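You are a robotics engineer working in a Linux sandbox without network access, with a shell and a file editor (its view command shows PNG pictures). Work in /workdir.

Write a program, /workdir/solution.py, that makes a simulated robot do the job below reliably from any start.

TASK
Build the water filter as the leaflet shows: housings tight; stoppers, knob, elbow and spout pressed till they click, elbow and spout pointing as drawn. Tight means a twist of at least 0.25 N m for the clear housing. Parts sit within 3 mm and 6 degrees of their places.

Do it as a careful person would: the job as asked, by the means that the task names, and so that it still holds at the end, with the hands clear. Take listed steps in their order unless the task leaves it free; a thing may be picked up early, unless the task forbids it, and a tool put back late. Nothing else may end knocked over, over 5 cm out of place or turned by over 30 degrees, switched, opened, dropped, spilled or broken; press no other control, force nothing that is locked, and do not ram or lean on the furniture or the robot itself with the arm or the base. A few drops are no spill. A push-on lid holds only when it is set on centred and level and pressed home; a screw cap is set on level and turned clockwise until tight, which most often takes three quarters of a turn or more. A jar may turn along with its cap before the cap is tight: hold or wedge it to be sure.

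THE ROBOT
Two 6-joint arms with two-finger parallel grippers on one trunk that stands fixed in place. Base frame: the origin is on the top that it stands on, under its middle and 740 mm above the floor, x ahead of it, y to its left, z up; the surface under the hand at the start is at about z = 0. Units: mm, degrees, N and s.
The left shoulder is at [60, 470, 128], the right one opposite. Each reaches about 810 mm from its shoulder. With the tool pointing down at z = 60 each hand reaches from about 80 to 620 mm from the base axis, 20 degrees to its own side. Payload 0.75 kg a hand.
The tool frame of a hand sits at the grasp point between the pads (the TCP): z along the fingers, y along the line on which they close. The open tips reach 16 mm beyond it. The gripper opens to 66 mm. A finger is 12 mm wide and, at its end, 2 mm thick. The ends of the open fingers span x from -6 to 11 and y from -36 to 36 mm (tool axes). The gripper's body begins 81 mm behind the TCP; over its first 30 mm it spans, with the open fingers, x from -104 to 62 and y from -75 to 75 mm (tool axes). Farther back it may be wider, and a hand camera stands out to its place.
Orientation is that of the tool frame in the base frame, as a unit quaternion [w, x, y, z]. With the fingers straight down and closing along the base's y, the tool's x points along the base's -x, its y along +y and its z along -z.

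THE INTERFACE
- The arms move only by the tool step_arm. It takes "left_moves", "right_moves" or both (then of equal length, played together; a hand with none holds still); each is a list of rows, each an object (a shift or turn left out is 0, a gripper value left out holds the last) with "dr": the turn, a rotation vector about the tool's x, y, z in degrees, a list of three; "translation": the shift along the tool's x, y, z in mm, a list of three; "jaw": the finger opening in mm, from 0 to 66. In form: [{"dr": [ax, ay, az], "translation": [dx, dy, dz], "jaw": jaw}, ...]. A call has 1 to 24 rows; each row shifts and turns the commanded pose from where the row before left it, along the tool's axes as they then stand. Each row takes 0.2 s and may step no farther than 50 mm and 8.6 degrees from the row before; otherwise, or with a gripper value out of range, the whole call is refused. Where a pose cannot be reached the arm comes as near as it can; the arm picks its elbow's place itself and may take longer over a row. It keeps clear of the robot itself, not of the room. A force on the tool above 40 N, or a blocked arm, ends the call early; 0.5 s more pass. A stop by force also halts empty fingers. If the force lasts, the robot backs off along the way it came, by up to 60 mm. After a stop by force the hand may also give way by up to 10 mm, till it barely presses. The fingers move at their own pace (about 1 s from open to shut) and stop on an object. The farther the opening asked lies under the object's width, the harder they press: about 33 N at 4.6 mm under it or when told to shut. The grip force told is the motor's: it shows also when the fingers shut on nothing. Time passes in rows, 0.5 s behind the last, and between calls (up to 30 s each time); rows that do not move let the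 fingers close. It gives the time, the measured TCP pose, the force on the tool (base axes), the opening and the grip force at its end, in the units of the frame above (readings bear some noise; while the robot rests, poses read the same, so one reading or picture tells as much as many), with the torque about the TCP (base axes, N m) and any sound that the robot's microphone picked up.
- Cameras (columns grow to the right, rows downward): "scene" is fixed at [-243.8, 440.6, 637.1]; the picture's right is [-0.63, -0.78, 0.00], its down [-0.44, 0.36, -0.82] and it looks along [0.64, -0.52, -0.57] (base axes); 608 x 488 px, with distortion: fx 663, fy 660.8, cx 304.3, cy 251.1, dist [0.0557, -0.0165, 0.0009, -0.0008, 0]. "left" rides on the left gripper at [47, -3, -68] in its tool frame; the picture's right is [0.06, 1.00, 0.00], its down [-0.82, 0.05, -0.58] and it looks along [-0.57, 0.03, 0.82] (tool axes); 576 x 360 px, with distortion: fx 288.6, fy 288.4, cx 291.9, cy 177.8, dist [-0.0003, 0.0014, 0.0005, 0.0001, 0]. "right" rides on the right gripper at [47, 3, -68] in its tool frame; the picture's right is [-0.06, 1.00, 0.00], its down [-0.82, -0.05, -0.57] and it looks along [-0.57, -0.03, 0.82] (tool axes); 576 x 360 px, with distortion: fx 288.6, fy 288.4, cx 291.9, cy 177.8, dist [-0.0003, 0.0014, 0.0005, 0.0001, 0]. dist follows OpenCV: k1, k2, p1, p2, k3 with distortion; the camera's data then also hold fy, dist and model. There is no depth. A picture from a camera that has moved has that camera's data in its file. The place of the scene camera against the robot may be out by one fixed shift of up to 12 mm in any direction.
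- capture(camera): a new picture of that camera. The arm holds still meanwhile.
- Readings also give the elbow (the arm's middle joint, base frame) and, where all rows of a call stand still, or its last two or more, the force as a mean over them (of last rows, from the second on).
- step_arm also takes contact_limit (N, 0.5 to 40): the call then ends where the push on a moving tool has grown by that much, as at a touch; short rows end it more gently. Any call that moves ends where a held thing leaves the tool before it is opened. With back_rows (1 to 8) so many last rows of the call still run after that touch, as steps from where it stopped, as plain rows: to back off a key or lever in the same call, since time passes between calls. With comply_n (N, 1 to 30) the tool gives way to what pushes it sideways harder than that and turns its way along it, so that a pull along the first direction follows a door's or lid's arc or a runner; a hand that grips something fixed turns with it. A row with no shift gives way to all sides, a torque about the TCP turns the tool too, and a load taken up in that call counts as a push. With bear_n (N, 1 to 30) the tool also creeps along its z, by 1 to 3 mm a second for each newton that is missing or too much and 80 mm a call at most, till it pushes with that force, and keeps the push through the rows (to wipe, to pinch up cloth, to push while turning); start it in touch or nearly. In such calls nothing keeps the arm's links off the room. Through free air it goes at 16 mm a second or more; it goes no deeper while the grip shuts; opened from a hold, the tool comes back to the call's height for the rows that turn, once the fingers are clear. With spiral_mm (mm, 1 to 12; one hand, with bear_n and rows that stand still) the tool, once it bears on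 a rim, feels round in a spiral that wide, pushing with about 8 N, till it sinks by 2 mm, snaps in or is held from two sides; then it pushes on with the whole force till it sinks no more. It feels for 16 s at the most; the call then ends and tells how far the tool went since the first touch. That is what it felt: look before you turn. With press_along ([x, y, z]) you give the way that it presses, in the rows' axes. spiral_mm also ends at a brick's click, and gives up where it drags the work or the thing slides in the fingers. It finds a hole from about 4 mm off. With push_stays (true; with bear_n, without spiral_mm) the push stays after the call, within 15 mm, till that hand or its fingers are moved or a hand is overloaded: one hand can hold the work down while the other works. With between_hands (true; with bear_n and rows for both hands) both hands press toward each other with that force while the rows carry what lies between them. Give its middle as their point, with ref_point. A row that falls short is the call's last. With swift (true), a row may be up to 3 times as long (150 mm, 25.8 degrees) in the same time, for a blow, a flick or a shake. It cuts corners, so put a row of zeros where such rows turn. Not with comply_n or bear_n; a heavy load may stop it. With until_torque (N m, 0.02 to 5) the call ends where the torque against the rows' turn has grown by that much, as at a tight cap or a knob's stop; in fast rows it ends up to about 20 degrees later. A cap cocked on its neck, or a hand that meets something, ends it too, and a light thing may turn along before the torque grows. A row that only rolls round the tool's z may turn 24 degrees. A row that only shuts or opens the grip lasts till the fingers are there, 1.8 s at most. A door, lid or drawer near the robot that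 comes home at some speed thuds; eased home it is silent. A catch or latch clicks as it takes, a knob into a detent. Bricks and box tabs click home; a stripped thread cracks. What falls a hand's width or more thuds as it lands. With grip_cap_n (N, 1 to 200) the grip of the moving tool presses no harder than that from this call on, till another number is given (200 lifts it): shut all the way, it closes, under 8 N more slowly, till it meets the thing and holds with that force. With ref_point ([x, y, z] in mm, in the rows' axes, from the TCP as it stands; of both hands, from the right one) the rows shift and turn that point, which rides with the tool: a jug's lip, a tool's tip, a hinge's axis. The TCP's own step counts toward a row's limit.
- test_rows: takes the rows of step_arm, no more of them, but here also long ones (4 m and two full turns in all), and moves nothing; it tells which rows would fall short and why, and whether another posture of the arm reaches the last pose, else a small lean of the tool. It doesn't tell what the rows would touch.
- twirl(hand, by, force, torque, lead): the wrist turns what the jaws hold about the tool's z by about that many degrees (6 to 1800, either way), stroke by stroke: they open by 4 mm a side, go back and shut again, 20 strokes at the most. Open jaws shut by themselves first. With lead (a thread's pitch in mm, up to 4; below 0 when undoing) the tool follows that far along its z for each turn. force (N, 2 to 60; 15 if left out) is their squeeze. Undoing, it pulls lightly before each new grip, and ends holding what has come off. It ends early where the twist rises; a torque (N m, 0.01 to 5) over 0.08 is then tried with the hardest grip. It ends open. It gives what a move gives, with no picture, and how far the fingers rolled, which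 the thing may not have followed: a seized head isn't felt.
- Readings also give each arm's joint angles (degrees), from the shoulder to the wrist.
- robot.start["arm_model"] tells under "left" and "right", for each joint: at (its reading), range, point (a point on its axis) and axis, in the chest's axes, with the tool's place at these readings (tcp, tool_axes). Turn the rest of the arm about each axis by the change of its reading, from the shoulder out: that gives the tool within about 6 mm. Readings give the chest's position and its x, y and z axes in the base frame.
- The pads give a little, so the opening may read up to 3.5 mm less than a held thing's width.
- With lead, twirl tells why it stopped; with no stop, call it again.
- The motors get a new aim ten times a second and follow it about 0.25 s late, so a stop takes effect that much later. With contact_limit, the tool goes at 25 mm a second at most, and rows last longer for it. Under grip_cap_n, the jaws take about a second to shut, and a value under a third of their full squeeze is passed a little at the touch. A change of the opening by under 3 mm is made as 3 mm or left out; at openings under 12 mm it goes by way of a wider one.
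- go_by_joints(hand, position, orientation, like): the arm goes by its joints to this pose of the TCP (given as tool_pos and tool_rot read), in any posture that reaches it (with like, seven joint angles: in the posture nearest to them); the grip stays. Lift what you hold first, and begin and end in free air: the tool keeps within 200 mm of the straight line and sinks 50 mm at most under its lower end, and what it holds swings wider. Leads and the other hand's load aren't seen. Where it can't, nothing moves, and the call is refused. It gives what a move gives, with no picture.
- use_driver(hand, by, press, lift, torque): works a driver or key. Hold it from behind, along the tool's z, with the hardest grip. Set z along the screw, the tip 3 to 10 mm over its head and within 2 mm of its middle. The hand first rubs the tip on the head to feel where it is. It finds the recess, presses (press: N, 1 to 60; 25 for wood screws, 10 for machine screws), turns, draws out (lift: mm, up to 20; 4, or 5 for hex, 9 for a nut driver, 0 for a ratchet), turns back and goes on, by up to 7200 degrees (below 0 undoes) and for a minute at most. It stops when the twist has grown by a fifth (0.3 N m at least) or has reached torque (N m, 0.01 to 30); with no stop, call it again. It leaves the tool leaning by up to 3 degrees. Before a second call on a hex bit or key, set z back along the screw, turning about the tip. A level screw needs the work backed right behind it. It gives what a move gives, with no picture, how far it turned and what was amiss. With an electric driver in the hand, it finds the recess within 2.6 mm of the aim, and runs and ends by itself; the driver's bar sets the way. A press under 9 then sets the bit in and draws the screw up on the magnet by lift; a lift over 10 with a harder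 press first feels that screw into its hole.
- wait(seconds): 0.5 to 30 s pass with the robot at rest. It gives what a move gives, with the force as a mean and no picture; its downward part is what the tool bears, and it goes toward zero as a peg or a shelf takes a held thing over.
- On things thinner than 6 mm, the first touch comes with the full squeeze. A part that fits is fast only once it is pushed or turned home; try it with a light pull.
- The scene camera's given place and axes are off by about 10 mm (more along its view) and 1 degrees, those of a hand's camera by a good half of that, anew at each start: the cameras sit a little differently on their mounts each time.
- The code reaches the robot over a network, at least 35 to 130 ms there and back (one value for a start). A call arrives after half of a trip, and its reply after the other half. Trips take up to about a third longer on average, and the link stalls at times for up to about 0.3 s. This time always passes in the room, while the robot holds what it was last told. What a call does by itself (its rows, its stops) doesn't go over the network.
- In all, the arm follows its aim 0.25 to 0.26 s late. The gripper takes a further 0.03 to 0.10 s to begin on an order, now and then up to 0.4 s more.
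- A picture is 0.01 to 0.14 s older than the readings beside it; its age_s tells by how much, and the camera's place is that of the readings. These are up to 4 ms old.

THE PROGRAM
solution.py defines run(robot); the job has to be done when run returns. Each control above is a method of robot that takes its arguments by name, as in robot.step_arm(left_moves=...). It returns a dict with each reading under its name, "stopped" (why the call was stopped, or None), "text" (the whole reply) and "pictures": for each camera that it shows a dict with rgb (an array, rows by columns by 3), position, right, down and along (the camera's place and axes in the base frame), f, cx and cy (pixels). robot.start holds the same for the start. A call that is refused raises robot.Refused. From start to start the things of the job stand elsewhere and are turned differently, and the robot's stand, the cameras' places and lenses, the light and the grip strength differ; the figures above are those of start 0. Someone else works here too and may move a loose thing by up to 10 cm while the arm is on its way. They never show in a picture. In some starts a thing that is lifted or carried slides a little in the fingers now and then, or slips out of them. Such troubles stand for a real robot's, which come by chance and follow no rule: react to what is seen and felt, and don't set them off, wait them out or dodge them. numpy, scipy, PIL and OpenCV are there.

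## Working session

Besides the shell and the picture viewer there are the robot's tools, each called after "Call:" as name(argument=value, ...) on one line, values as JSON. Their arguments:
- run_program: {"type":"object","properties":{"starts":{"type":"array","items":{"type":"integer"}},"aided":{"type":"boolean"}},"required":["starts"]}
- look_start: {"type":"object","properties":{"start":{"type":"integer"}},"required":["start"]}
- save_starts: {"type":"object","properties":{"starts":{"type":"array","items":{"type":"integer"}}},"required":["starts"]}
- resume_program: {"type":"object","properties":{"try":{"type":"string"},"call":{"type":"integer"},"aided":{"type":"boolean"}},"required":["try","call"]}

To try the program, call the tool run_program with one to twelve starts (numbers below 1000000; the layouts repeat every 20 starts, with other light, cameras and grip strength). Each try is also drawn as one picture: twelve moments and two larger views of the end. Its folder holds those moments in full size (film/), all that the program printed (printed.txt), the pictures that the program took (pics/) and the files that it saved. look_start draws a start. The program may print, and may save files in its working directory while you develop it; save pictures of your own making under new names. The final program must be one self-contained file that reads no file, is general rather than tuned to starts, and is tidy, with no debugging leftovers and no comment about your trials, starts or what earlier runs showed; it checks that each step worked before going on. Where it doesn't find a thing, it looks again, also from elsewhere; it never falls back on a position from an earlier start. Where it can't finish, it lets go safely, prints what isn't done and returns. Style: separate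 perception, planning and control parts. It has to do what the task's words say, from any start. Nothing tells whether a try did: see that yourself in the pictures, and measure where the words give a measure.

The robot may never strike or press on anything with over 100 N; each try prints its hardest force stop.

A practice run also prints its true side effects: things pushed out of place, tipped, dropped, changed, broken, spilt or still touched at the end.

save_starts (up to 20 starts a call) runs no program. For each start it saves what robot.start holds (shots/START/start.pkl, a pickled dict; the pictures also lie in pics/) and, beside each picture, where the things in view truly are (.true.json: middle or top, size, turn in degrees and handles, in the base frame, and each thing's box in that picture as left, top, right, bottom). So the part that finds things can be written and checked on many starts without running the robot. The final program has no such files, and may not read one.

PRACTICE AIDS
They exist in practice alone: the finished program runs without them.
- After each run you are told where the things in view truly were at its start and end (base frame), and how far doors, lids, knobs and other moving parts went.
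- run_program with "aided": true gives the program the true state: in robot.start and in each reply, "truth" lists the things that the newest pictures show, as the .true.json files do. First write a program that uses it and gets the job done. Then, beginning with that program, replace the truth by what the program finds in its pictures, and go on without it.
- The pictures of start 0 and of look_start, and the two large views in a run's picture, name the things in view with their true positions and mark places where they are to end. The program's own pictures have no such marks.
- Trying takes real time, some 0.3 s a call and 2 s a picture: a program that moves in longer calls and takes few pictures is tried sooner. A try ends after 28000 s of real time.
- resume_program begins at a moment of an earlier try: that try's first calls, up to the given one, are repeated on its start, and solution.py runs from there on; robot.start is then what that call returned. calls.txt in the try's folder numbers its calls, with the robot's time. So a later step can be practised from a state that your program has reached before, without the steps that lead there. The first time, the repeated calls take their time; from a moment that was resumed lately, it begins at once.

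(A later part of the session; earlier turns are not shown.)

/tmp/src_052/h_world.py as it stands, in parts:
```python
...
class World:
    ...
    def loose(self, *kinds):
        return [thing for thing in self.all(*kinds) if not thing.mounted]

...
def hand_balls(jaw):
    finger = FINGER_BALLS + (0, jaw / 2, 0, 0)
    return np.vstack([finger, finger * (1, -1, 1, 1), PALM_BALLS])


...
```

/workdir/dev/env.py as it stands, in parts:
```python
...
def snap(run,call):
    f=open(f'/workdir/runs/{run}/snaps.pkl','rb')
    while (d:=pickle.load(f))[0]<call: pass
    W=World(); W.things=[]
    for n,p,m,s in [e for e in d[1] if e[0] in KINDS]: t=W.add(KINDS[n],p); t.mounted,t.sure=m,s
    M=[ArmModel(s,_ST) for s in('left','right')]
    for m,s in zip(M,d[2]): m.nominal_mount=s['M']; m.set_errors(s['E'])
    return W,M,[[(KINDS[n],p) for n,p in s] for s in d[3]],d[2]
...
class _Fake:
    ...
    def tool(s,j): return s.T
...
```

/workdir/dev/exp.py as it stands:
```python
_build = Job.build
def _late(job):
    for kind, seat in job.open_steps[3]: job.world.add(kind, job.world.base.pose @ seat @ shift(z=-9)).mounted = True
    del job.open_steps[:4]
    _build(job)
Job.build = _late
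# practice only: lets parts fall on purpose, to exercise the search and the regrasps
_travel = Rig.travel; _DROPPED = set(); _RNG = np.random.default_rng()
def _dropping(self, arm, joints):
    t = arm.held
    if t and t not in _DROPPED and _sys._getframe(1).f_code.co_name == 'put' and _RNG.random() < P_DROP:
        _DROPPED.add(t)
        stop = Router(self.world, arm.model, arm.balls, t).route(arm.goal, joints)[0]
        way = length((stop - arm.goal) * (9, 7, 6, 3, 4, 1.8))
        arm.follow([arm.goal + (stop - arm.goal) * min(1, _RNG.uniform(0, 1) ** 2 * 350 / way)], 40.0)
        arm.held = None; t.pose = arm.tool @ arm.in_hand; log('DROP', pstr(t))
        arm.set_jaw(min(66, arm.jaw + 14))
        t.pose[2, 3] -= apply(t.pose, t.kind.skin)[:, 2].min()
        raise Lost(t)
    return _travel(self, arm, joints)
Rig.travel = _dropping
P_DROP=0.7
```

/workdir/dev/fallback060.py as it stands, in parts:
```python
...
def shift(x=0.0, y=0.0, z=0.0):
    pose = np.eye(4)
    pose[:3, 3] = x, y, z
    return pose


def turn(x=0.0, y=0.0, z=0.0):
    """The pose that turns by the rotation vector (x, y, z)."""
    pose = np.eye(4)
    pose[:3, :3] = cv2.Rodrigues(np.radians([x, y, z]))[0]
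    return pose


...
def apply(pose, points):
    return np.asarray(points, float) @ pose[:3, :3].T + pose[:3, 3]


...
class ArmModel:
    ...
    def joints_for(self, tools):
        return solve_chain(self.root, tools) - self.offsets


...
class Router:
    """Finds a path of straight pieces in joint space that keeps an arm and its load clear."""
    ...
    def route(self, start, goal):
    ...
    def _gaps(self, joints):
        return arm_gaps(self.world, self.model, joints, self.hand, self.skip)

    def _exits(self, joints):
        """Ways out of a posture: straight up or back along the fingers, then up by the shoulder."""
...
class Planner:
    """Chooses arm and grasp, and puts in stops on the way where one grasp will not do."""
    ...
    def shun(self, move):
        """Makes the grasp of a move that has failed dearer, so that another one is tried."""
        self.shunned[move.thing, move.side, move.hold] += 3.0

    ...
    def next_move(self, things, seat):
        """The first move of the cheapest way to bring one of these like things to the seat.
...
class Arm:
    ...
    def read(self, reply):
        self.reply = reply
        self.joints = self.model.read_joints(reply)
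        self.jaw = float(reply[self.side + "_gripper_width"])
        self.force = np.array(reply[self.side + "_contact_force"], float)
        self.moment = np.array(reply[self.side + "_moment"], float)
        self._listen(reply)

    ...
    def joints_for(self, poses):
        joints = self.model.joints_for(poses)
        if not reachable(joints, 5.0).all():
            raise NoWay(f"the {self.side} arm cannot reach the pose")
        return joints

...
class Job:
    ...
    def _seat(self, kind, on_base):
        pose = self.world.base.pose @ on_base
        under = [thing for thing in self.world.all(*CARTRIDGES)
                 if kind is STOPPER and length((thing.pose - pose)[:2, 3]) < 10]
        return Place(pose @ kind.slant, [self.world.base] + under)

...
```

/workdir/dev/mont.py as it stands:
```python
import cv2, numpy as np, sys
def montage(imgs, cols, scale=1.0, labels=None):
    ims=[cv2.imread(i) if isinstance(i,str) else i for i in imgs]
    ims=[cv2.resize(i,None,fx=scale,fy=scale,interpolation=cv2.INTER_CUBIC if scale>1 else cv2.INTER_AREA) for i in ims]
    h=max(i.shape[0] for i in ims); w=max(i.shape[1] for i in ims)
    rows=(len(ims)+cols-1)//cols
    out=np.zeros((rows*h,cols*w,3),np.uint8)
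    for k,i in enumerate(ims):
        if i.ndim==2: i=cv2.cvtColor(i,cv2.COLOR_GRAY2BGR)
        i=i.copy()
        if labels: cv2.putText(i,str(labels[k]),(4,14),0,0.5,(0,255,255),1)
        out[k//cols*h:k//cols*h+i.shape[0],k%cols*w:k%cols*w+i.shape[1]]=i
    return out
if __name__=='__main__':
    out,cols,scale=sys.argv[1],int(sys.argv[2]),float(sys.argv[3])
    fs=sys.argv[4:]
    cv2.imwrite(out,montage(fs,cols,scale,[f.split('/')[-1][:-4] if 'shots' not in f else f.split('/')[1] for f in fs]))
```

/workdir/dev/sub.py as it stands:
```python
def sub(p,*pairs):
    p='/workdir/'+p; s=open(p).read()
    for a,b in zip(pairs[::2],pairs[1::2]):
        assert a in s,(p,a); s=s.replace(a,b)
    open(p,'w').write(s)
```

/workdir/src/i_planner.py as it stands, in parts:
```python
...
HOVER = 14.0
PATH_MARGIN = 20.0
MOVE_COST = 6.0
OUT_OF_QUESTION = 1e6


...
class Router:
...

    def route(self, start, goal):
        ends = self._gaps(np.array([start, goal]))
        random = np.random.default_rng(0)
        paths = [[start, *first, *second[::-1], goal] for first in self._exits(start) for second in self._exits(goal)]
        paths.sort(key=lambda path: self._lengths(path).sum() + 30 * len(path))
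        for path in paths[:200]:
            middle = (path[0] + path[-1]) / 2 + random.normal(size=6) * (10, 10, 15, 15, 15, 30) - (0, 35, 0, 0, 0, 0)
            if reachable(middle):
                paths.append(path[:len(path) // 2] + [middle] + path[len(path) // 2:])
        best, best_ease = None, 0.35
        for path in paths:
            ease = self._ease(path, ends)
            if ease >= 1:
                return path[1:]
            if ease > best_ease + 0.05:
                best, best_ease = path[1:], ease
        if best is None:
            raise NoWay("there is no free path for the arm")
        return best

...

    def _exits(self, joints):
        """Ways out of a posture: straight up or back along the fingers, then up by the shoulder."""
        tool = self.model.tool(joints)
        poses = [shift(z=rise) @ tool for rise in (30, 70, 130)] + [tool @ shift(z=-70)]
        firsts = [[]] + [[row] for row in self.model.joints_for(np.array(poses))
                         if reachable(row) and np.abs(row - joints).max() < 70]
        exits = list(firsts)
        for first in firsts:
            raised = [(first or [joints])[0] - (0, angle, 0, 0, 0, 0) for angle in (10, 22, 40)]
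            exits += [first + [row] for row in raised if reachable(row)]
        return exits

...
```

```bash
cd /workdir && cat dev/replan.py; grep -n "def snap\|def world_of" -A12 dev/env.py | head -50; grep -n "snap" dev/rec.py | head; grep "MOVE\|FAILURE" runs/062_start301/log.txt | cut -c1-180
```

```text
exec(open('/workdir/dev/env.py').read())
import re
for run in sys.argv[1:]:
    L=[l for l in open(f'/workdir/runs/{run}/log.txt') if 'MOVE' in l]
    f=open(f'/workdir/runs/{run}/snaps.pkl','rb'); calls=[]
    while True:
        try: calls.append(pickle.load(f)[0])
        except EOFError: break
    for l in L:
        call=int(l[1:l.index(']')]); old=float(re.search(r'cost(\S+)',l).group(1)); c=max(k for k in calls if k<=call)
        W,M,steps,_=snap(run,c); kind,on=[s for s in steps if s][0][0]
        J=Job.__new__(Job); J.world=W; seat=J._seat(kind,on)
        try: m=Planner(W,M).next_move(W.loose(kind),seat); new=m.cost; d=f'{m.side} w{m.hold.pinch.width} lean{m.hold.lean} -> {m.end[:3,3]}'
        except NoWay: new=999; d=''
        if abs(new-old)>0.7: print(run,c,call,kind.name,old,re.search(r'(left|right) w\S+ lean\S+',l).group(0),'=>',round(new,1),d,flush=True)
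print('done')
54:def snap(run,call):
55-    f=open(f'/workdir/runs/{run}/snaps.pkl','rb')
56-    while (d:=pickle.load(f))[0]<call: pass
57-    W=World(); W.things=[]
58-    for n,p,m,s in [e for e in d[1] if e[0] in KINDS]: t=W.add(KINDS[n],p); t.mounted,t.sure=m,s
59-    M=[ArmModel(s,_ST) for s in('left','right')]
60-    for m,s in zip(M,d[2]): m.nominal_mount=s['M']; m.set_errors(s['E'])
61-    return W,M,[[(KINDS[n],p) for n,p in s] for s in d[3]],d[2]
62:def world_of(d):
63-    W=World()
64-    for n,p in d['world']: W.add(KINDS[n],p)
65-    return W
66-class _Fake:
67-    def __init__(s,cam,side): s.mount=ArmModel(side,_ST).mount; s.T=cam@inverse(s.mount)
68-    def tool(s,j): return s.T
69-def picview(path,jaw):
70-    j=json.load(open(path[:-4]+'.json')); j['rgb']=cv2.imread(path)[:,:,::-1]
71-    return View(j,_Fake(given_camera_pose(j),'left' if 'left' in path else 'right'),None,jaw)
72-def on_base(v,B):
73-    best=None
74-    for k in range(6):
66:def _snapshot(job, *a):
69:_SNAPS = open('snaps.pkl', 'wb'); _wrap(Job, '_advance', None, _snapshot)
72:    f = open(f'/workdir/runs/{folder}/snaps.pkl', 'rb'); K = {k.name: k for k in list(_G.values()) + CARTRIDGES if isinstance(k, Kind)}
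[49] MOVE drip catcher [ 265.3 -471.6   14.1] y-170 t0 right w46 lean-10 cost9.9 -> [266.3 -58.9  35.2] d0.0,8.0 120s
[52] FAILURE Lost('the drip catcher is not where it was') ['_bring', 'take', '_grip']
[74] MOVE drip catcher [ 356.4 -431.    14.3] y-170 t0 right w46 lean20 cost17.2 -> [120. 145.   0.] d0.0,0.0 195s
[84] FAILURE NoWay('there is no free path for the arm') ['_bring', 'put', '_dropping', 'route']
[117] MOVE drip catcher [ 354.5 -430.6   14.2] y-169 t0 right w46 lean30 cost17.5 -> [120. 145.   0.] d0.0,0.0 293s
[128] FAILURE NoWay('there is no free path for the arm') ['_bring', 'put', '_dropping', 'travel', 'route']
[148] MOVE knob [ 301.2 -376.5   12.8] y180 t0 right w29.5 lean-10 cost6.8 -> [339.3 -94.9  37.6] d0.0,12.0 370s
[206] MOVE elbow [ 386.3 -330.8   14.6] y-56 t87 right w35 lean70 cost35.0 -> [ 138.  -194.1    9. ] d0.0,0.0 449s
[221] FAILURE Lost('the elbow is not where it was') ['_bring', 'put', '_dropping']
[250] MOVE elbow [ 372. -329.   13.] y-52 t90 right w36 lean-20 cost37.7 -> [ 118.9 -164.9    9. ] d4.0,0.0 551s
[276] MOVE elbow [ 119.3 -187.1    8.4] y31 t90 right w35 lean-40 cost20.9 -> [ 351.6 -373.8    5. ] d0.0,16.0 611s
[307] MOVE elbow [ 342.8 -376.1   22.8] y19 t0 right w18 lean25 cost9.2 -> [ 398.2 -124.5   32.5] d16.0,12.0 668s
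[357] MOVE drip catcher [ 356.4 -426.9   14.4] y-170 t0 right w46 lean20 cost16.2 -> [375.  -5.   0.] d0.0,0.0 748s
[358] FAILURE NoWay('there is no free path for the arm') ['_bring', 'take', '_grip', '_stand_off', 'approach', '_dropping', 'travel', 'route']
[366] MOVE drip catcher [ 356.4 -426.9   14.4] y-170 t0 right w46 lean30 cost17.5 -> [120. 145.   0.] d0.0,0.0 779s
[377] FAILURE NoWay('there is no free path for the arm') ['_bring', 'put', '_dropping', 'travel', 'route']
[408] MOVE drip catcher [ 355.5 -429.    14.2] y-171 t0 right w46 lean30 cost17.7 -> [120. 145.   0.] d0.0,0.0 877s
[419] FAILURE NoWay('there is no free path for the arm') ['_bring', 'put', '_dropping', 'travel', 'route']
[449] MOVE drip catcher [ 120.  -276.2    9.1] y30 t1 right w46 lean-10 cost8.5 -> [265.7 -58.8  35. ] d0.0,8.0 966s
[491] MOVE spout [ 367.  -488.3   77.6] y-91 t3 right w9 lean10 cost6.5 -> [186.5 -19.1  34.3] d16.0,16.0 1029s
[505] FAILURE Lost('the spout is not where it was') ['_bring', 'put', '_dropping']
[532] MOVE housing [ 458.2 -444.9   72.1] y180 t0 right w50.5 lean-20 cost7.2 -> [120. 160.   0.] d0.0,0.0 1127s
[543] FAILURE Lost('the housing is not where it was') ['_bring', 'put', '_dropping']
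[570] MOVE housing [ 378.3 -458.1   33.9] y-177 t97 right w50.5 lean-70 cost10.9 -> [120. 160.   0.] d0.0,0.0 1222s
[598] MOVE spout [ 355.1 -453.8   16. ] y80 t98 right w9 lean70 cost18.6 -> [ 366.4 -534.4    7. ] d0.0,16.0 1290s
[603] FAILURE Lost('the spout is not where it was') ['_bring', 'take', '_grip']
[632] MOVE housing [ 450.1 -531.4   72. ] y180 t0 right w50.5 lean-10 cost6.4 -> [150. 100.   0.] d0.0,0.0 1394s
[644] FAILURE Lost('the housing is not where it was') ['_bring', 'put', '_dropping', 'travel', 'follow', 'drive', 'send']
[673] MOVE housing [ 457.7 -533.6   72.1] y180 t0 right w50.5 lean-10 cost6.4 -> [150. 100.   0.] d0.0,0.0 1496s
[686] FAILURE Lost('the housing is not where it was') ['_bring', 'put', '_dropping']
[718] MOVE housing [ 457.6 -533.7   72.2] y-180 t0 right w50.5 lean-10 cost6.4 -> [150. 100.   0.] d0.0,0.0 1608s
[749] MOVE spout [ 357.1 -469.     9.4] y-77 t92 right w20 lean70 cost27.8 -> [ 365.9 -534.5    7. ] d4.0,16.0 1678s
[785] MOVE spout [ 320.8 -532.    76.5] y-2 t4 right w9 lean10 cost6.4 -> [187.  -19.3  34.3] d20.0,16.0 1742s
```

```bash
cd /workdir && sed -n 1,170p src/h_world.py | grep -n "def arm_gaps" -A28; cat > dev/t1.py <<'E'
exec(open('/workdir/dev/env.py').read())
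run='062_start301'
f=open(f'/workdir/runs/{run}/snaps.pkl','rb'); calls=[]
while True:
    try: calls.append(pickle.load(f)[0])
    except EOFError: break
print(calls)
for call in (357,):
    c=max(k for k in calls if k<=call)
    W,M,steps,_=snap(run,c); kind,on=[s for s in steps if s][0][0]
    J=Job.__new__(Job); J.world=W; seat=J._seat(kind,on)
    P=Planner(W,M)
    for k in range(3):
        m=P.next_move(W.loose(kind),seat); P.shun(m)
        print(kind.name,m.side,m.hold.lean,m.cost,m.end[:3,3])
        mod=M[1] if m.side=='right' else M[0]
        so=mod.joints_for((m.start@m.hold.tool@shift(z=-m.hold.retreat))[None])[0]
        a=mod.joints_for((shift(z=HOVER)@m.start@m.hold.tool)[None])[0]
        b=mod.joints_for((shift(z=HOVER)@m.end@m.hold.tool)[None])[0]
        R=Router(W,mod,hand_balls(m.hold.pinch.opening))
        print(' standoff',so.round(),R._gaps(so[None]))
        for e in R._exits(so)[:8]:
            if e: print('   exit',[round(float(R._gaps((so+(e[0]-so)*t)[None])[0]),1) for t in np.linspace(0,1,9)])
        try: print(len(R.route(PARKED,so)))
        except NoWay as e: print(e)
        R=Router(W,mod,hand_balls(m.hold.pinch.width),m.thing)
        for n,q in (('a',a),('b',b)):
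            print(n,q.round(),R._gaps(q[None]))
            try: print(len(R.route(PARKED,q)))
            except NoWay as e: print(e)
E
python3 dev/t1.py
```

```text
165:def arm_gaps(world, model, joints, hand, skip=None, floor=True):
166-    """The least free space round the whole arm for each row of joint angles, with the other arm parked."""
167-    links = model.links(joints)
168-    balls = np.concatenate([carried(links[number], balls) for number, balls in {**LINK_BALLS, 5: hand}.items()], -2)
169-    to_other_arm = distance_to(PARKED_ARM, balls[..., :3] - model.root[:3, 3] * (1, -1, 1)) - balls[..., 3]
170-    return np.minimum(world.gaps(balls, skip, floor), to_other_arm).min(-1)
[49, 67, 99, 140, 182, 236, 276, 307, 348, 358, 391, 440, 476, 518, 556, 598, 618, 659, 704, 749, 778]
drip catcher right 20 15.620472207410167 [375.  -5.   0.]
 standoff [  5. -14. 143.   6.  34.  -3.] [11.88]
   exit [11.9, 9.3, 6.8, 4.7, 3.0, 1.6, 0.9, 1.0, 1.7]
   exit [11.9, 5.6, 0.8, -1.3, -1.5, -0.7, 3.3, 4.6, 6.5]
   exit [11.9, 0.1, -4.4, -4.2, -2.9, -1.5, 1.3, 10.3, 25.5]
   exit [11.9, 8.0, 6.5, 7.8, 10.6, 13.5, 18.7, 24.7, 29.4]
   exit [11.9, 7.8, 4.6, 2.6, 2.1, 2.0, 1.6, 3.2, 4.4]
   exit [11.9, 4.1, 2.4, 2.3, 4.1, 2.8, 0.4, -0.9, 9.4]
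   exit [11.9, 2.1, 4.4, 1.5, 1.9, 22.0, 30.0, 30.0, 30.0]
2
a [  5. -10. 143.   6.  30.  -3.] [11.36]
there is no free path for the arm
b [58. 35. 76. -9. 54. 38.] [24.68]
1
drip catcher right 20 17.0414437731935 [265.68 -58.16  35.  ]
 standoff [  5. -13. 142.   6.  34.  -3.] [7.67]
   exit [7.7, 4.6, 1.6, -1.2, -3.8, -5.7, -6.8, -6.8, -5.8]
   exit [7.7, 0.4, -6.1, -9.0, -9.1, -7.8, -3.6, -2.4, -1.0]
   exit [7.7, -6.2, -11.1, -10.3, -7.8, -5.8, -4.4, 7.9, 23.0]
   exit [7.7, 2.3, -0.7, -0.0, 3.0, 6.0, 11.5, 16.9, 21.5]
   exit [7.7, 2.6, -1.9, -5.0, -5.7, -5.7, -6.2, -3.5, -2.9]
   exit [7.7, -2.6, -5.2, -4.9, -2.8, -4.5, -3.6, -1.7, 8.7]
   exit [7.7, -5.7, -2.9, -5.9, -0.6, 23.2, 30.0, 30.0, 30.0]
there is no free path for the arm
a [  6.  -9. 141.   6.  30.  -3.] [5.53]
there is no free path for the arm
b [ 69.  32.  76. -16.  86. 102.] [8.46]
3
drip catcher right 30 17.096352099062393 [120. 145.   0.]
 standoff [  4. -19. 152.  11.  20.  -9.] [15.82]
   exit [15.8, 19.2, 22.6, 21.8, 20.5, 19.5, 18.9, 18.6, 18.2]
   exit [15.8, 22.2, 18.4, 16.1, 14.2, 13.5, 15.7, 16.0, 16.2]
   exit [15.8, 17.3, 11.4, 7.6, 7.2, 5.6, 5.2, 12.1, 26.5]
   exit [15.8, 23.2, 26.9, 29.4, 30.0, 30.0, 30.0, 30.0, 30.0]
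   exit [15.8, 21.5, 22.0, 20.5, 19.7, 18.1, 15.6, 14.2, 14.2]
   exit [15.8, 21.7, 19.2, 14.5, 14.4, 12.0, 6.2, 1.5, 9.5]
   exit [15.8, 19.2, 22.6, 21.8, 20.5, 19.5, 18.9, 18.6, 18.2]
2
a [  5. -14. 150.  13.  16. -10.] [16.32]
3
b [ 76.  44.  63.  28.  55. -51.] [24.57]
1
```

```bash
cd /workdir && grep -h "FAILURE" runs/05[0-9]_*/log.txt runs/060*/log.txt | sed 's/^\[[0-9]*\] //' | cut -c1-150 | sort | uniq -c | sort -rn | head -50; grep -l "no free path" runs/*/log.txt; ls -d runs/0[45]* runs/060* | wc -l
```

```text
      6 FAILURE Lost('the stopper is not where it was') ['_bring', 'take', '_grip']
      3 FAILURE Lost('the elbow is not where it was') []
      2 FAILURE Lost('the spout is not where it was') []
      2 FAILURE Lost('the elbow is not where it was') ['_bring', 'take', '_grip']
      2 FAILURE Failure('the white cartridge has moved') ['_bring', 'take', '_grip']
      2 FAILURE Failure('the spout has moved') ['_bring', 'take', '_grip']
      1 FAILURE Stopped('the stopper does not go in') ['_bring', 'put']
      1 FAILURE Stopped('the spout does not go in') ['_bring', 'put']
      1 FAILURE Stopped('the right arm stopped: stopped in row 1 (right hand): the force on the tool passed its limit at 44 N (the readings are from after the
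      1 FAILURE Stopped('the drip catcher does not go in') ['_bring', 'put']
      1 FAILURE NoWay('the left arm cannot reach the pose') ['_bring', 'put', '_lower', 'bear', 'joints_for']
      1 FAILURE NoWay('the left arm cannot reach the pose') ['_bring', 'put', '_aim', 'joints_for']
      1 FAILURE NoWay('the elbow has shifted too far in the fingers') ['_bring', 'put', '_aim']
      1 FAILURE Lost('the knob is not where it was') ['_bring', 'take', '_grip']
      1 FAILURE Lost('the housing is not where it was') ['_bring', 'put', 'travel', 'follow', 'drive', 'send']
      1 FAILURE Lost('the black cartridge is not where it was') ['_bring', 'put', 'travel', 'follow', 'drive', 'send']
      1 FAILURE Failure('the fingers have missed the spout or caught something with it') ['_bring', 'put', '_grip_anew', '_close']
      1 FAILURE Failure('the drip catcher has moved') ['_bring', 'take', '_grip']
runs/044_start140/log.txt
runs/062_start301/log.txt
115
```

```bash
cd /workdir && cat > /tmp/e.py <<'E'
exec(open('/workdir/dev/sub.py').read())
sub('src/i_planner.py',
'''    def route(self, start, goal):
        ends = self._gaps(np.array([start, goal]))
        random = np.random.default_rng(0)
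        paths = [[start, *first, *second[::-1], goal] for first in self._exits(start) for second in self._exits(goal)]
''','''    def route(self, start, goal):
        """The stops on the way. Where no plain way is free, the hand steps aside and goes by its parking place."""
        try:
            return self._search(start, goal, [])
        except NoWay:
            return self._search(start, PARKED, SIDESTEPS) + self._search(PARKED, goal, SIDESTEPS)

    def _search(self, start, goal, sidesteps):
        ends = self._gaps(np.array([start, goal]))
        random = np.random.default_rng(0)
        exits, entries = self._exits(start, sidesteps), self._exits(goal, sidesteps)
        paths = [[start, *first, *second[::-1], goal] for first in exits for second in entries]
''',
'''    def _exits(self, joints):
        """Ways out of a posture: straight up or back along the fingers, then up by the shoulder."""
        tool = self.model.tool(joints)
        poses = [shift(z=rise) @ tool for rise in (30, 70, 130)] + [tool @ shift(z=-70)]
''','''    def _exits(self, joints, sidesteps):
        """Ways out of a posture: straight up, back along the fingers or aside, then up by the shoulder."""
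        tool = self.model.tool(joints)
        poses = [shift(z=rise) @ tool for rise in (30, 70, 130)] + [tool @ shift(z=-70)]
        poses += [shift(*step) @ tool for step in sidesteps]
''',
'''PATH_MARGIN = 20.0
''','''PATH_MARGIN = 20.0
PARKED = np.array([0.0, -25.0, 85.0, 0.0, 105.0, 0.0])
SIDESTEPS = [apply(turn(z=angle), (30, 0, 15)) for angle in range(0, 360, 60)]
''')
E
python3 /tmp/e.py; head -8 src/l_rig.py; grep -n "PARKED" src/*.py | head -20
```

```text
PARKED = np.array([0.0, -25.0, 85.0, 0.0, 105.0, 0.0])


class Rig:
    """Both arms among the things on the table. One works while the other is parked."""

src/h_world.py:12:PARKED_ARM = [Box((-130, -60, -60), (60, 60, 350)), Box((-130, -75, 235), (380, 75, 520))]
src/h_world.py:169:    to_other_arm = distance_to(PARKED_ARM, balls[..., :3] - model.root[:3, 3] * (1, -1, 1)) - balls[..., 3]
src/i_planner.py:15:PARKED = np.array([0.0, -25.0, 85.0, 0.0, 105.0, 0.0])
src/i_planner.py:62:            return self._search(start, PARKED, SIDESTEPS) + self._search(PARKED, goal, SIDESTEPS)
src/l_rig.py:3:PARKED = np.array([0.0, -25.0, 85.0, 0.0, 105.0, 0.0])
src/l_rig.py:35:        if np.abs(arm.goal - PARKED).max() > 1:
src/l_rig.py:36:            self.travel(arm, PARKED)
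```

```bash
cd /workdir && tail -5 src/k_arm.py; python3 - <<'E'
exec(open('/workdir/dev/sub.py').read())
sub('src/l_rig.py','''PARKED = np.array([0.0, -25.0, 85.0, 0.0, 105.0, 0.0])


''','')
E
head -5 src/l_rig.py; sed -i 's/        for e in R._exits(so)\[:8\]:/        for e in []:/' dev/t1.py; cat >> dev/t1.py <<'E'
        import time; t=time.time()
        try:
            p=[a]+R.route(a,b); way=np.concatenate([np.linspace(u,v,20) for u,v in zip(p,p[1:])]); print('a->b',len(p),R._gaps(way).min(),time.time()-t)
        except NoWay as e: print(e,time.time()-t)
E
python3 dev/t1.py; cat src/k_arm.py
```

```text
    def set_jaw(self, opening, force=None):
        for _ in range(3):
            with contextlib.suppress(Stopped):
                return self.send([{"jaw": float(opening)}], **({} if force is None else {"grip_cap_n": force}))
        raise Stopped(f"the {self.side} hand's fingers are held up")


class Rig:
    """Both arms among the things on the table. One works while the other is parked."""

[49, 67, 99, 140, 182, 236, 276, 307, 348, 358, 391, 440, 476, 518, 556, 598, 618, 659, 704, 749, 778]
drip catcher right 20 15.620472207410167 [375.  -5.   0.]
 standoff [  5. -14. 143.   6.  34.  -3.] [11.88]
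2
a [  5. -10. 143.   6.  30.  -3.] [11.36]
4
b [58. 35. 76. -9. 54. 38.] [24.68]
1
a->b 5 11.358566837994793 9.414719104766846
drip catcher right 20 17.0414437731935 [265.68 -58.16  35.  ]
 standoff [  5. -13. 142.   6.  34.  -3.] [7.67]
4
a [  6.  -9. 141.   6.  30.  -3.] [5.53]
5
b [ 69.  32.  76. -16.  86. 102.] [8.46]
3
a->b 8 5.52602197126707 10.01038908958435
drip catcher right 30 17.096352099062393 [120. 145.   0.]
 standoff [  4. -19. 152.  11.  20.  -9.] [15.82]
2
a [  5. -14. 150.  13.  16. -10.] [16.32]
3
b [ 76.  44.  63.  28.  55. -51.] [24.57]
1
a->b 6 16.321528428014282 1.6762025356292725


# =============================================================================
# Control, part one: moving one soft arm to true poses.
# =============================================================================

JOINT_STIFFNESS = np.radians([150.0, 350.0, 250.0, 40.0, 55.0, 12.0])
JAW_OPEN = 66.0
BORNE = 22.0


class Stopped(Failure):
    """A motion did not get to its end."""


class Stiff(Stopped):
    """A turn ended because the twist against it grew."""


class Arm:
    """Sends rows to one arm, keeps track of what it was told and closes the loop on its readings."""

    def __init__(self, robot, side):
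        self.robot, self.side = robot, side
        self.model = ArmModel(side, robot.start)
        self.work, self.held, self.hold = None, None, None
        self.sag = np.zeros(6)
        self.read(robot.start)
        self._forget_command()

    def read(self, reply):
        self.reply = reply
        self.joints = self.model.read_joints(reply)
        self.jaw = float(reply[self.side + "_gripper_width"])
        self.force = np.array(reply[self.side + "_contact_force"], float)
        self.moment = np.array(reply[self.side + "_moment"], float)
        self._listen(reply)

    def _listen(self, reply):
        """A click at any moment tells that the part that this arm works on has gone home."""
        heard = " ".join(line for line in reply.get("text", "").splitlines() if line.startswith("heard"))
        if self.work and self.work.kind.clicks and ("snap" in heard or "click" in heard):
            self.work.clicked = True

    def _forget_command(self):
        self.command = self.model.nominal_tool(self.joints)
        self.goal, self.leaning = self.joints.copy(), np.zeros(6)

    @property
    def aim(self):
        return solve_chain(self.model.nominal_root, self.command)

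    @property
    def play(self):
        """How far friction lets each joint lag; at the shoulder it grows with the reach."""
        reach = length(self.model.links(self.goal)[4][:2, 3] - self.model.root[:2, 3])
        return np.array([0.09, 0.0014 * reach, 0.27, 0.06, 0.08, 0.06])

    @property
    def tool(self):
        return self.model.tool(self.joints)

    @property
    def in_hand(self):
        """The pose of the held part in the tool frame."""
        return inverse(self.hold.tool)

    @property
    def balls(self):
        """The hand and what it holds, for keeping clear of things."""
        load = [as_balls(apply(self.in_hand, self.held.kind.skin), 2.0)] if self.held else []
        return np.vstack([hand_balls(self.jaw)] + load)

    def joints_for(self, poses):
        joints = self.model.joints_for(poses)
        if not reachable(joints, 5.0).all():
            raise NoWay(f"the {self.side} arm cannot reach the pose")
        return joints

    def look(self):
        reply = self.robot.capture(camera=self.side)
        self._listen(reply)
        load = self.held and (self.held, self.in_hand)
        return View(reply["pictures"][self.side], self.model, self.joints, self.jaw, load)

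    def send(self, rows, **options):
        for first in range(0, len(rows), 24):
            self.read(self.robot.step_arm(**{self.side + "_moves": rows[first:first + 24]}, **options))
            stopped = self.reply["stopped"] or ("out of reach" if "out of reach" in self.reply["text"] else None)
            if stopped:
                self._forget_command()
                if "torque grew" in stopped:
                    raise Stiff(stopped)
                self.sag = np.zeros(6)
            if self.held and ("left the tool" in self.reply["text"] or self.jaw < 0.4 * self.hold.pinch.width):
                thing, self.held = self.held, None
                thing.pose = self.tool @ self.in_hand
                thing.pose[2, 3] -= apply(thing.pose, thing.kind.skin)[:, 2].min()
                raise Lost(thing)
            if stopped:
                raise Stopped(f"the {self.side} arm stopped: {stopped}")

    def drive(self, aims, step, least=1, **options):
        """Leads the command through these joint angles. The robot takes rows to a tenth."""
        aims, rows = np.clip(aims, np.maximum(self.model.limits[:, 0], JOINTS_LOW - 6), self.model.limits[:, 1]), []
        for here, there in zip([self.aim, *aims], aims):
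            probe = self.model.nominal_tool(np.linspace(here, there, 7))
            moves = np.array([to_vector(inverse(a) @ b) for a, b in zip(probe, probe[1:])])
            count = 6 * max(length(moves[:, :3]).max() / step, length(moves[:, 3:]).max() / min(7.8, step))
            for pose in self.model.nominal_tool(np.linspace(here, there, max(least, int(np.ceil(count))) + 1)[1:]):
                move = np.round(to_vector(inverse(self.command) @ pose), 1)
                self.command = self.command @ from_vector(move)
                rows.append({"translation": move[:3].tolist(), "dr": move[3:].tolist()})
        self.send(rows, **options)

    def follow(self, path, step=35.0, learn=0.6, **options):
        """Goes through joint angles, leading each joint by its sag and play, and learns the sag."""
        aims, last = [], self.joints
        for goal in path:
            self.leaning = np.clip(self.leaning + (goal - last) / 0.12, -1, 1)
            aims.append(goal + self.sag + self.play * self.leaning)
            self.goal = last = goal
        self.drive(aims, step, **options)
        self.sag += learn * np.clip(self.goal - self.joints, -1.5, 1.5)

    def glide(self, pose, step=15.0, learn=0.6):
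        """Goes to a true pose in a straight line."""
        start = self.model.tool(self.goal)
        move = to_vector(inverse(start) @ pose)
        count = max(1, int(np.ceil(max(length(move[:3]) / (0.9 * step), length(move[3:]) / 6.5))))
        poses = np.array([blend(start, pose, (k + 1) / count) for k in range(count)])
        self.follow(self.joints_for(poses), step, learn)

    def bear(self, pose, force, point=(0, 0, 0)):
        """Holds a pose while this point of the tool frame pushes with a force, given in base axes."""
        self.goal = self.joints_for(pose)
        levers = np.degrees(joint_motions(self.model.links(self.goal), shift(*apply(pose, point)))[:3]) / 1000
        strain = levers.T @ force / JOINT_STIFFNESS
        self.leaning = np.clip(self.leaning + strain / 0.2, -1, 1)
        self.drive([self.goal + self.sag + self.play * self.leaning + strain], 4.0, 2)

    def ease(self):
        """Stops pushing, and stays where the hand is."""
        with contextlib.suppress(Stopped, NoWay):
            self.bear(self.tool, np.zeros(3))

    def settle(self, pose, point=(0, 0, 0), sideways=0.6, upward=1.5, tries=6):
        """Corrects until this point of the tool frame rests where the pose puts it, or something bears the hand."""
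        for _ in range(tries):
            miss = apply(pose, point) - apply(self.tool, point)
            if length(miss[:2]) < sideways and abs(miss[2]) < upward and length(turn_of(inverse(pose) @ self.tool)) < 1:
                break
            self.glide(pose)
            if self.force[2] > BORNE:
                break

    def set_jaw(self, opening, force=None):
        for _ in range(3):
            with contextlib.suppress(Stopped):
                return self.send([{"jaw": float(opening)}], **({} if force is None else {"grip_cap_n": force}))
        raise Stopped(f"the {self.side} hand's fingers are held up")
```

```bash
cd /workdir && : > dev/exp.py
```

```text
(no output)
```

Call:
run_program(starts=[350,351,352,353,354,355,356,357], aided=true)

```text
start 350: the program ran to its end; ended at 1764 s after 1058 calls; force stops 1, the hardest at 40 N; side effects: none; picture: runs/063_start350/film.png
truly, at the start (base frame, mm): filter base middle [345.0, -45.0, 33.0], turned 150.0 degrees; seal ring middle [301.0, 395.0, 14.0], turned -88.0 degrees; sediment cartridge middle [484.0, 233.0, 49.0], turned -88.0 degrees; seal ring middle [304.0, 311.0, 14.0], turned -88.0 degrees; carbon cartridge middle [478.0, 401.0, 49.0], turned -88.0 degrees; seal ring middle [307.0, 228.0, 14.0], turned -88.0 degrees; ceramic cartridge middle [481.0, 317.0, 49.0], turned -88.0 degrees; drip catcher middle [329.0, -247.0, 14.0], turned -2.0 degrees; green stopper middle [398.0, 399.0, 13.0], turned -88.0 degrees; clear housing middle [496.0, -266.0, 72.0], turned -90.0 degrees; green stopper middle [373.0, 269.0, 13.0], turned 8.0 degrees; clear housing middle [496.0, -350.0, 72.0], turned -90.0 degrees; green stopper middle [416.0, 266.0, 13.0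], turned -22.0 degrees; clear housing middle [496.0, -434.0, 72.0], turned -90.0 degrees; inlet elbow middle [434.0, -281.0, 12.0], turned 6.0 degrees; valve knob middle [368.0, -386.0, 13.0], turned 167.0 degrees
truly, at the end (base frame, mm): filter base middle [344.0, -43.0, 33.0], turned 150.0 degrees; seal ring middle [244.0, -26.0, 35.0], turned 18.0 degrees; sediment cartridge middle [409.0, -120.0, 94.0], turned 135.0 degrees; seal ring middle [327.0, -74.0, 35.0], turned 62.0 degrees; carbon cartridge middle [327.0, -73.0, 94.0], turned -133.0 degrees; seal ring middle [409.0, -120.0, 34.0], turned 48.0 degrees; ceramic cartridge middle [245.0, -26.0, 94.0], turned -132.0 degrees; drip catcher middle [340.0, 10.0, 42.0], turned 150.0 degrees; clear housing middle [327.0, -73.0, 105.0], turned -79.0 degrees; clear housing middle [245.0, -25.0, 105.0], turned -7.0 degrees; clear housing middle [409.0, -120.0, 105.0], turned -170.0 degrees; inlet elbow middle [475.0, -69.0, 52.0], turned 147.0 degrees; valve knob middle [411.0, -31.0, 46.0], turned 2.0 degrees; spout middle [296.0, 27.0, 110.0], turned 141.0 degrees; parts tray middle [397.0, -350.0, 12.0], turned -90.0 degrees; parts tray middle [386.0, 314.0, 6.0], turned -88.0 degrees
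The spout has clicked, but does not point as drawn.

start 351: the program ran to its end; ended at 1388 s after 676 calls; force stops 0; side effects: none; picture: runs/063_start351/film.png
truly, at the start (base frame, mm): filter base middle [293.0, 7.0, 33.0], turned 26.0 degrees; seal ring middle [266.0, 374.0, 14.0], turned -90.0 degrees; sediment cartridge middle [443.0, 206.0, 49.0], turned -90.0 degrees; seal ring middle [266.0, 290.0, 14.0], turned -90.0 degrees; carbon cartridge middle [443.0, 374.0, 49.0], turned -90.0 degrees; seal ring middle [266.0, 206.0, 14.0], turned -90.0 degrees; ceramic cartridge middle [443.0, 290.0, 49.0], turned -90.0 degrees; drip catcher middle [263.0, -390.0, 14.0], turned -90.0 degrees; green stopper middle [363.0, 374.0, 13.0], turned -90.0 degrees; clear housing middle [446.0, -266.0, 72.0], turned -90.0 degrees; green stopper middle [334.0, 327.0, 13.0], turned 64.0 degrees; clear housing middle [446.0, -350.0, 72.0], turned -90.0 degrees; green stopper middle [331.0, 231.0, 13.0], turned -13.0 degrees; clear housing middle [446.0, -434.0, 72.0], turned -90.0 degrees; inlet elbow middle [353.0, -245.0, 12.0], turned 6.0 degrees; valve knob middle [298.0, -312.0, 13.0], turned 121.0 degrees
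truly, at the end (base frame, mm): filter base middle [293.0, 7.0, 33.0], turned 25.0 degrees; seal ring middle [363.0, 79.0, 35.0], turned 29.0 degrees; sediment cartridge middle [192.0, -2.0, 94.0], turned -124.0 degrees; carbon cartridge middle [278.0, 38.0, 94.0], turned 131.0 degrees; seal ring middle [278.0, 39.0, 35.0], turned -35.0 degrees; ceramic cartridge middle [363.0, 79.0, 94.0], turned 117.0 degrees; drip catcher middle [263.0, -390.0, 14.0], turned -90.0 degrees; clear housing middle [278.0, 38.0, 105.0], turned -35.0 degrees; green stopper middle [363.0, 79.0, 140.0], turned -98.0 degrees; clear housing middle [192.0, -2.0, 105.0], turned 49.0 degrees; clear housing middle [582.0, -599.0, 26.0], turned 158.0 degrees; inlet elbow middle [353.0, -245.0, 12.0], turned 6.0 degrees; valve knob middle [298.0, -312.0, 13.0], turned 121.0 degrees; spout middle [360.0, -394.0, 80.0], turned -90.0 degrees; parts tray middle [348.0, -350.0, 12.0], turned -90.0 degrees; parts tray middle [348.0, 290.0, 6.0], turned -90.0 degrees
Stopped: no grasp brings the housing to its seat. Not mounted: housing, drip catcher, knob, elbow, spout.

start 352: the program ran to its end; ended at 1447 s after 878 calls; force stops 0; side effects: none; picture: runs/063_start352/film.png
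truly, at the start (base frame, mm): filter base middle [294.0, -50.0, 33.0], turned 171.0 degrees; seal ring middle [260.0, 313.0, 14.0], turned -89.0 degrees; sediment cartridge middle [441.0, 149.0, 49.0], turned -89.0 degrees; seal ring middle [262.0, 229.0, 14.0], turned -89.0 degrees; carbon cartridge middle [437.0, 317.0, 49.0], turned -89.0 degrees; seal ring middle [264.0, 145.0, 14.0], turned -89.0 degrees; ceramic cartridge middle [439.0, 233.0, 49.0], turned -89.0 degrees; drip catcher middle [294.0, -450.0, 14.0], turned 178.0 degrees; green stopper middle [357.0, 315.0, 13.0], turned -89.0 degrees; clear housing middle [446.0, -316.0, 72.0], turned -90.0 degrees; green stopper middle [321.0, 131.0, 13.0], turned -132.0 degrees; clear housing middle [446.0, -400.0, 72.0], turned -90.0 degrees; green stopper middle [388.0, 112.0, 13.0], turned -64.0 degrees; clear housing middle [446.0, -484.0, 72.0], turned -90.0 degrees; inlet elbow middle [366.0, -329.0, 12.0], turned 77.0 degrees; valve knob middle [255.0, -384.0, 13.0], turned 126.0 degrees
truly, at the end (base frame, mm): filter base middle [294.0, -52.0, 33.0], turned 171.0 degrees; seal ring middle [194.0, -70.0, 35.0], turned 52.0 degrees; sediment cartridge middle [382.0, -101.0, 94.0], turned 172.0 degrees; seal ring middle [289.0, -86.0, 34.0], turned 66.0 degrees; carbon cartridge middle [288.0, -86.0, 94.0], turned -144.0 degrees; seal ring middle [382.0, -100.0, 35.0], turned -112.0 degrees; ceramic cartridge middle [194.0, -70.0, 94.0], turned -143.0 degrees; drip catcher middle [271.0, -4.0, 42.0], turned 170.0 degrees; green stopper middle [288.0, -86.0, 140.0], turned 66.0 degrees; clear housing middle [382.0, -101.0, 105.0], turned 79.0 degrees; clear housing middle [288.0, -86.0, 105.0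], turned 124.0 degrees; green stopper middle [194.0, -70.0, 140.0], turned -145.0 degrees; clear housing middle [194.0, -71.0, 105.0], turned -168.0 degrees; inlet elbow middle [425.0, -29.0, 52.0], turned 171.0 degrees; valve knob middle [352.0, -17.0, 46.0], turned 162.0 degrees; spout middle [225.0, 3.0, 110.0], turned 171.0 degrees

start 353: the program ran to its end; ended at 1400 s after 849 calls; force stops 0; side effects: none; picture: runs/063_start353/film.png
truly, at the start (base frame, mm): filter base middle [355.0, -145.0, 33.0], turned 173.0 degrees; seal ring middle [299.0, 319.0, 14.0], turned -87.0 degrees; sediment cartridge middle [485.0, 161.0, 49.0], turned -87.0 degrees; seal ring middle [303.0, 235.0, 14.0], turned -87.0 degrees; carbon cartridge middle [475.0, 329.0, 49.0], turned -87.0 degrees; seal ring middle [308.0, 152.0, 14.0], turned -87.0 degrees; ceramic cartridge middle [480.0, 245.0, 49.0], turned -87.0 degrees; drip catcher middle [313.0, -440.0, 14.0], turned -90.0 degrees; green stopper middle [396.0, 325.0, 13.0], turned -87.0 degrees; clear housing middle [496.0, -316.0, 72.0], turned -90.0 degrees; green stopper middle [421.0, 208.0, 13.0], turned 97.0 degrees; clear housing middle [496.0, -400.0, 72.0], turned -90.0 degrees; green stopper middle [395.0, 125.0, 13.0], turned 91.0 degrees; clear housing middle [496.0, -484.0, 72.0], turned -90.0 degrees; inlet elbow middle [353.0, -369.0, 12.0], turned 39.0 degrees; valve knob middle [416.0, -315.0, 13.0], turned 120.0 degrees
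truly, at the end (base frame, mm): filter base middle [354.0, -147.0, 33.0], turned 173.0 degrees; seal ring middle [257.0, -170.0, 35.0], turned -169.0 degrees; sediment cartridge middle [445.0, -192.0, 94.0], turned 162.0 degrees; carbon cartridge middle [350.0, -180.0, 94.0], turned -50.0 degrees; seal ring middle [444.0, -192.0, 35.0], turned -108.0 degrees; ceramic cartridge middle [256.0, -169.0, 94.0], turned 130.0 degrees; drip catcher middle [329.0, -99.0, 42.0], turned -7.0 degrees; green stopper middle [256.0, -169.0, 140.0], turned 101.0 degrees; clear housing middle [256.0, -169.0, 105.0], turned 80.0 degrees; green stopper middle [350.0, -180.0, 140.0], turned -30.0 degrees; clear housing middle [350.0, -181.0, 105.0], turned -160.0 degrees; green stopper middle [445.0, -192.0, 140.0], turned 115.0 degrees; clear housing middle [444.0, -192.0, 105.0], turned -176.0 degrees; inlet elbow middle [485.0, -118.0, 52.0], turned 173.0 degrees; valve knob middle [411.0, -109.0, 46.0], turned -157.0 degrees; spout middle [284.0, -93.0, 110.0], turned 175.0 degrees

start 354: the program ran to its end; ended at 1427 s after 875 calls; force stops 0; side effects: none; picture: runs/063_start354/film.png
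truly, at the start (base frame, mm): filter base middle [344.0, -196.0, 33.0], turned 90.0 degrees; seal ring middle [316.0, 224.0, 14.0], turned -90.0 degrees; sediment cartridge middle [493.0, 56.0, 49.0], turned -90.0 degrees; seal ring middle [316.0, 140.0, 14.0], turned -90.0 degrees; carbon cartridge middle [493.0, 224.0, 49.0], turned -90.0 degrees; seal ring middle [316.0, 56.0, 14.0], turned -90.0 degrees; ceramic cartridge middle [493.0, 140.0, 49.0], turned -90.0 degrees; drip catcher middle [330.0, -562.0, 14.0], turned 127.0 degrees; green stopper middle [413.0, 224.0, 13.0], turned -90.0 degrees; clear housing middle [496.0, -416.0, 72.0], turned -90.0 degrees; green stopper middle [379.0, 95.0, 13.0], turned 102.0 degrees; clear housing middle [496.0, -500.0, 72.0], turned -90.0 degrees; green stopper middle [446.0, 101.0, 13.0], turned -100.0 degrees; clear housing middle [496.0, -584.0, 72.0], turned -90.0 degrees; inlet elbow middle [301.0, -400.0, 12.0], turned 70.0 degrees; valve knob middle [336.0, -456.0, 13.0], turned -84.0 degrees
truly, at the end (base frame, mm): filter base middle [345.0, -196.0, 33.0], turned 90.0 degrees; seal ring middle [310.0, -101.0, 35.0], turned 76.0 degrees; sediment cartridge middle [312.0, -291.0, 94.0], turned 76.0 degrees; seal ring middle [311.0, -196.0, 35.0], turned 105.0 degrees; carbon cartridge middle [312.0, -195.0, 94.0], turned -69.0 degrees; seal ring middle [311.0, -291.0, 35.0], turned 105.0 degrees; ceramic cartridge middle [310.0, -101.0, 94.0], turned -119.0 degrees; drip catcher middle [389.0, -166.0, 42.0], turned 90.0 degrees; clear housing middle [312.0, -291.0, 105.0], turned 42.0 degrees; green stopper middle [312.0, -291.0, 140.0], turned -121.0 degrees; clear housing middle [311.0, -196.0,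 105.0], turned -137.0 degrees; clear housing middle [311.0, -101.0, 105.0], turned -109.0 degrees; inlet elbow middle [390.0, -322.0, 52.0], turned 91.0 degrees; valve knob middle [389.0, -247.0, 46.0], turned 157.0 degrees; spout middle [388.0, -119.0, 110.0], turned 90.0 degrees; parts tray middle [395.0, -500.0, 12.0], turned -90.0 degrees

start 355: the program ran to its end; ended at 1280 s after 805 calls; force stops 0; side effects: none; picture: runs/063_start355/film.png
truly, at the start (base frame, mm): filter base middle [288.0, -87.0, 33.0], turned -176.0 degrees; seal ring middle [266.0, 324.0, 14.0], turned -90.0 degrees; sediment cartridge middle [443.0, 156.0, 49.0], turned -90.0 degrees; seal ring middle [266.0, 240.0, 14.0], turned -90.0 degrees; carbon cartridge middle [443.0, 324.0, 49.0], turned -90.0 degrees; seal ring middle [266.0, 156.0, 14.0], turned -90.0 degrees; ceramic cartridge middle [443.0, 240.0, 49.0], turned -90.0 degrees; drip catcher middle [257.0, -443.0, 14.0], turned -87.0 degrees; green stopper middle [363.0, 324.0, 13.0], turned -90.0 degrees; clear housing middle [433.0, -310.0, 72.0], turned -87.0 degrees; green stopper middle [361.0, 190.0, 13.0], turned -138.0 degrees; clear housing middle [437.0, -393.0, 72.0], turned -87.0 degrees; green stopper middle [349.0, 119.0, 13.0], turned -105.0 degrees; clear housing middle [442.0, -477.0, 72.0], turned -87.0 degrees; inlet elbow middle [301.0, -314.0, 12.0], turned 126.0 degrees; valve knob middle [372.0, -288.0, 13.0], turned 148.0 degrees
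truly, at the end (base frame, mm): filter base middle [287.0, -90.0, 33.0], turned -177.0 degrees; seal ring middle [288.0, -123.0, 35.0], turned 67.0 degrees; sediment cartridge middle [383.0, -118.0, 94.0], turned 169.0 degrees; seal ring middle [383.0, -119.0, 34.0], turned -163.0 degrees; carbon cartridge middle [289.0, -123.0, 94.0], turned -147.0 degrees; seal ring middle [193.0, -128.0, 34.0], turned -115.0 degrees; ceramic cartridge middle [193.0, -129.0, 94.0], turned -134.0 degrees; drip catcher middle [254.0, -47.0, 42.0], turned 3.0 degrees; clear housing middle [288.0, -124.0, 105.0], turned 123.0 degrees; clear housing middle [194.0, -129.0, 105.0], turned 177.0 degrees; clear housing middle [383.0, -119.0, 105.0], turned 119.0 degrees; inlet elbow middle [411.0, -39.0, 52.0], turned -177.0 degrees; valve knob middle [336.0, -43.0, 46.0], turned 165.0 degrees; spout middle [208.0, -51.0, 110.0], turned -178.0 degrees; parts tray middle [337.0, -399.0, 12.0], turned -87.0 degrees; red towel middle [449.0, 590.0, 23.0], its own corners [[488.0, 620.0, 6.0], [494.0, 707.0, 15.0], [461.0, 577.0, 56.0], [371.0, 473.0, 1.0]], 20% lying open

start 356: the program ran to its end; ended at 1425 s after 885 calls; force stops 0; side effects: none; picture: runs/063_start356/film.png
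truly, at the start (base frame, mm): filter base middle [322.0, -82.0, 33.0], turned 156.0 degrees; seal ring middle [299.0, 316.0, 14.0], turned -87.0 degrees; sediment cartridge middle [485.0, 158.0, 49.0], turned -87.0 degrees; seal ring middle [304.0, 233.0, 14.0], turned -87.0 degrees; carbon cartridge middle [476.0, 325.0, 49.0], turned -87.0 degrees; seal ring middle [308.0, 149.0, 14.0], turned -87.0 degrees; ceramic cartridge middle [481.0, 242.0, 49.0], turned -87.0 degrees; drip catcher middle [313.0, -440.0, 14.0], turned -90.0 degrees; green stopper middle [396.0, 321.0, 13.0], turned -87.0 degrees; clear housing middle [496.0, -316.0, 72.0], turned -90.0 degrees; green stopper middle [432.0, 259.0, 13.0], turned -67.0 degrees; clear housing middle [496.0, -400.0, 72.0], turned -90.0 degrees; green stopper middle [411.0, 197.0, 13.0], turned -71.0 degrees; clear housing middle [496.0, -484.0, 72.0], turned -90.0 degrees; inlet elbow middle [380.0, -318.0, 12.0], turned -179.0 degrees; valve knob middle [305.0, -304.0, 13.0], turned 83.0 degrees
truly, at the end (base frame, mm): filter base middle [321.0, -84.0, 33.0], turned 156.0 degrees; seal ring middle [221.0, -76.0, 35.0], turned 84.0 degrees; sediment cartridge middle [393.0, -154.0, 94.0], turned 172.0 degrees; seal ring middle [306.0, -114.0, 35.0], turned 51.0 degrees; carbon cartridge middle [307.0, -115.0, 94.0], turned -128.0 degrees; seal ring middle [394.0, -154.0, 35.0], turned -96.0 degrees; ceramic cartridge middle [220.0, -76.0, 94.0], turned -156.0 degrees; drip catcher middle [312.0, -32.0, 42.0], turned -25.0 degrees; clear housing middle [220.0, -76.0, 105.0], turned 47.0 degrees; green stopper middle [220.0, -76.0, 140.0], turned 119.0 degrees; clear housing middle [307.0, -115.0, 105.0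], turned 17.0 degrees; clear housing middle [393.0, -154.0, 105.0], turned -31.0 degrees; inlet elbow middle [454.0, -96.0, 52.0], turned 156.0 degrees; valve knob middle [386.0, -66.0, 46.0], turned 88.0 degrees; spout middle [270.0, -12.0, 110.0], turned 157.0 degrees; parts tray middle [397.0, -399.0, 12.0], turned -90.0 degrees

start 357: the program ran to its end; ended at 1378 s after 878 calls; force stops 0; side effects: none; picture: runs/063_start357/film.png
truly, at the start (base frame, mm): filter base middle [272.0, -12.0, 33.0], turned 0.0 degrees; seal ring middle [263.0, 371.0, 14.0], turned -92.0 degrees; sediment cartridge middle [433.0, 196.0, 49.0], turned -92.0 degrees; seal ring middle [259.0, 287.0, 14.0], turned -92.0 degrees; carbon cartridge middle [439.0, 364.0, 49.0], turned -92.0 degrees; seal ring middle [256.0, 203.0, 14.0], turned -92.0 degrees; ceramic cartridge middle [436.0, 280.0, 49.0], turned -92.0 degrees; drip catcher middle [292.0, -350.0, 14.0], turned 111.0 degrees; green stopper middle [359.0, 367.0, 13.0], turned -92.0 degrees; clear housing middle [446.0, -266.0, 72.0], turned -90.0 degrees; green stopper middle [383.0, 221.0, 13.0], turned -90.0 degrees; clear housing middle [446.0, -350.0, 72.0], turned -90.0 degrees; green stopper middle [326.0, 218.0, 13.0], turned -72.0 degrees; clear housing middle [446.0, -434.0, 72.0], turned -90.0 degrees; inlet elbow middle [386.0, -246.0, 12.0], turned -120.0 degrees; valve knob middle [264.0, -239.0, 13.0], turned 42.0 degrees
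truly, at the end (base frame, mm): filter base middle [270.0, -13.0, 33.0], turned 0.0 degrees; seal ring middle [365.0, 22.0, 35.0], turned 88.0 degrees; sediment cartridge middle [176.0, 21.0, 94.0], turned -123.0 degrees; seal ring middle [175.0, 21.0, 34.0], turned 43.0 degrees; carbon cartridge middle [271.0, 22.0, 94.0], turned 43.0 degrees; seal ring middle [270.0, 22.0, 34.0], turned -140.0 degrees; ceramic cartridge middle [365.0, 22.0, 94.0], turned -122.0 degrees; drip catcher middle [301.0, -57.0, 42.0], turned 0.0 degrees; green stopper middle [365.0, 22.0, 140.0], turned 42.0 degrees; clear housing middle [176.0, 21.0, 105.0], turned 84.0 degrees; green stopper middle [176.0, 21.0, 140.0], turned 0.0 degrees; clear housing middle [271.0, 21.0, 105.0], turned 84.0 degrees; green stopper middle [271.0, 22.0, 140.0], turned -87.0 degrees; clear housing middle [366.0, 21.0, 105.0], turned 101.0 degrees; inlet elbow middle [144.0, -57.0, 52.0], turned 1.0 degrees; valve knob middle [218.0, -57.0, 46.0], turned -123.0 degrees
```

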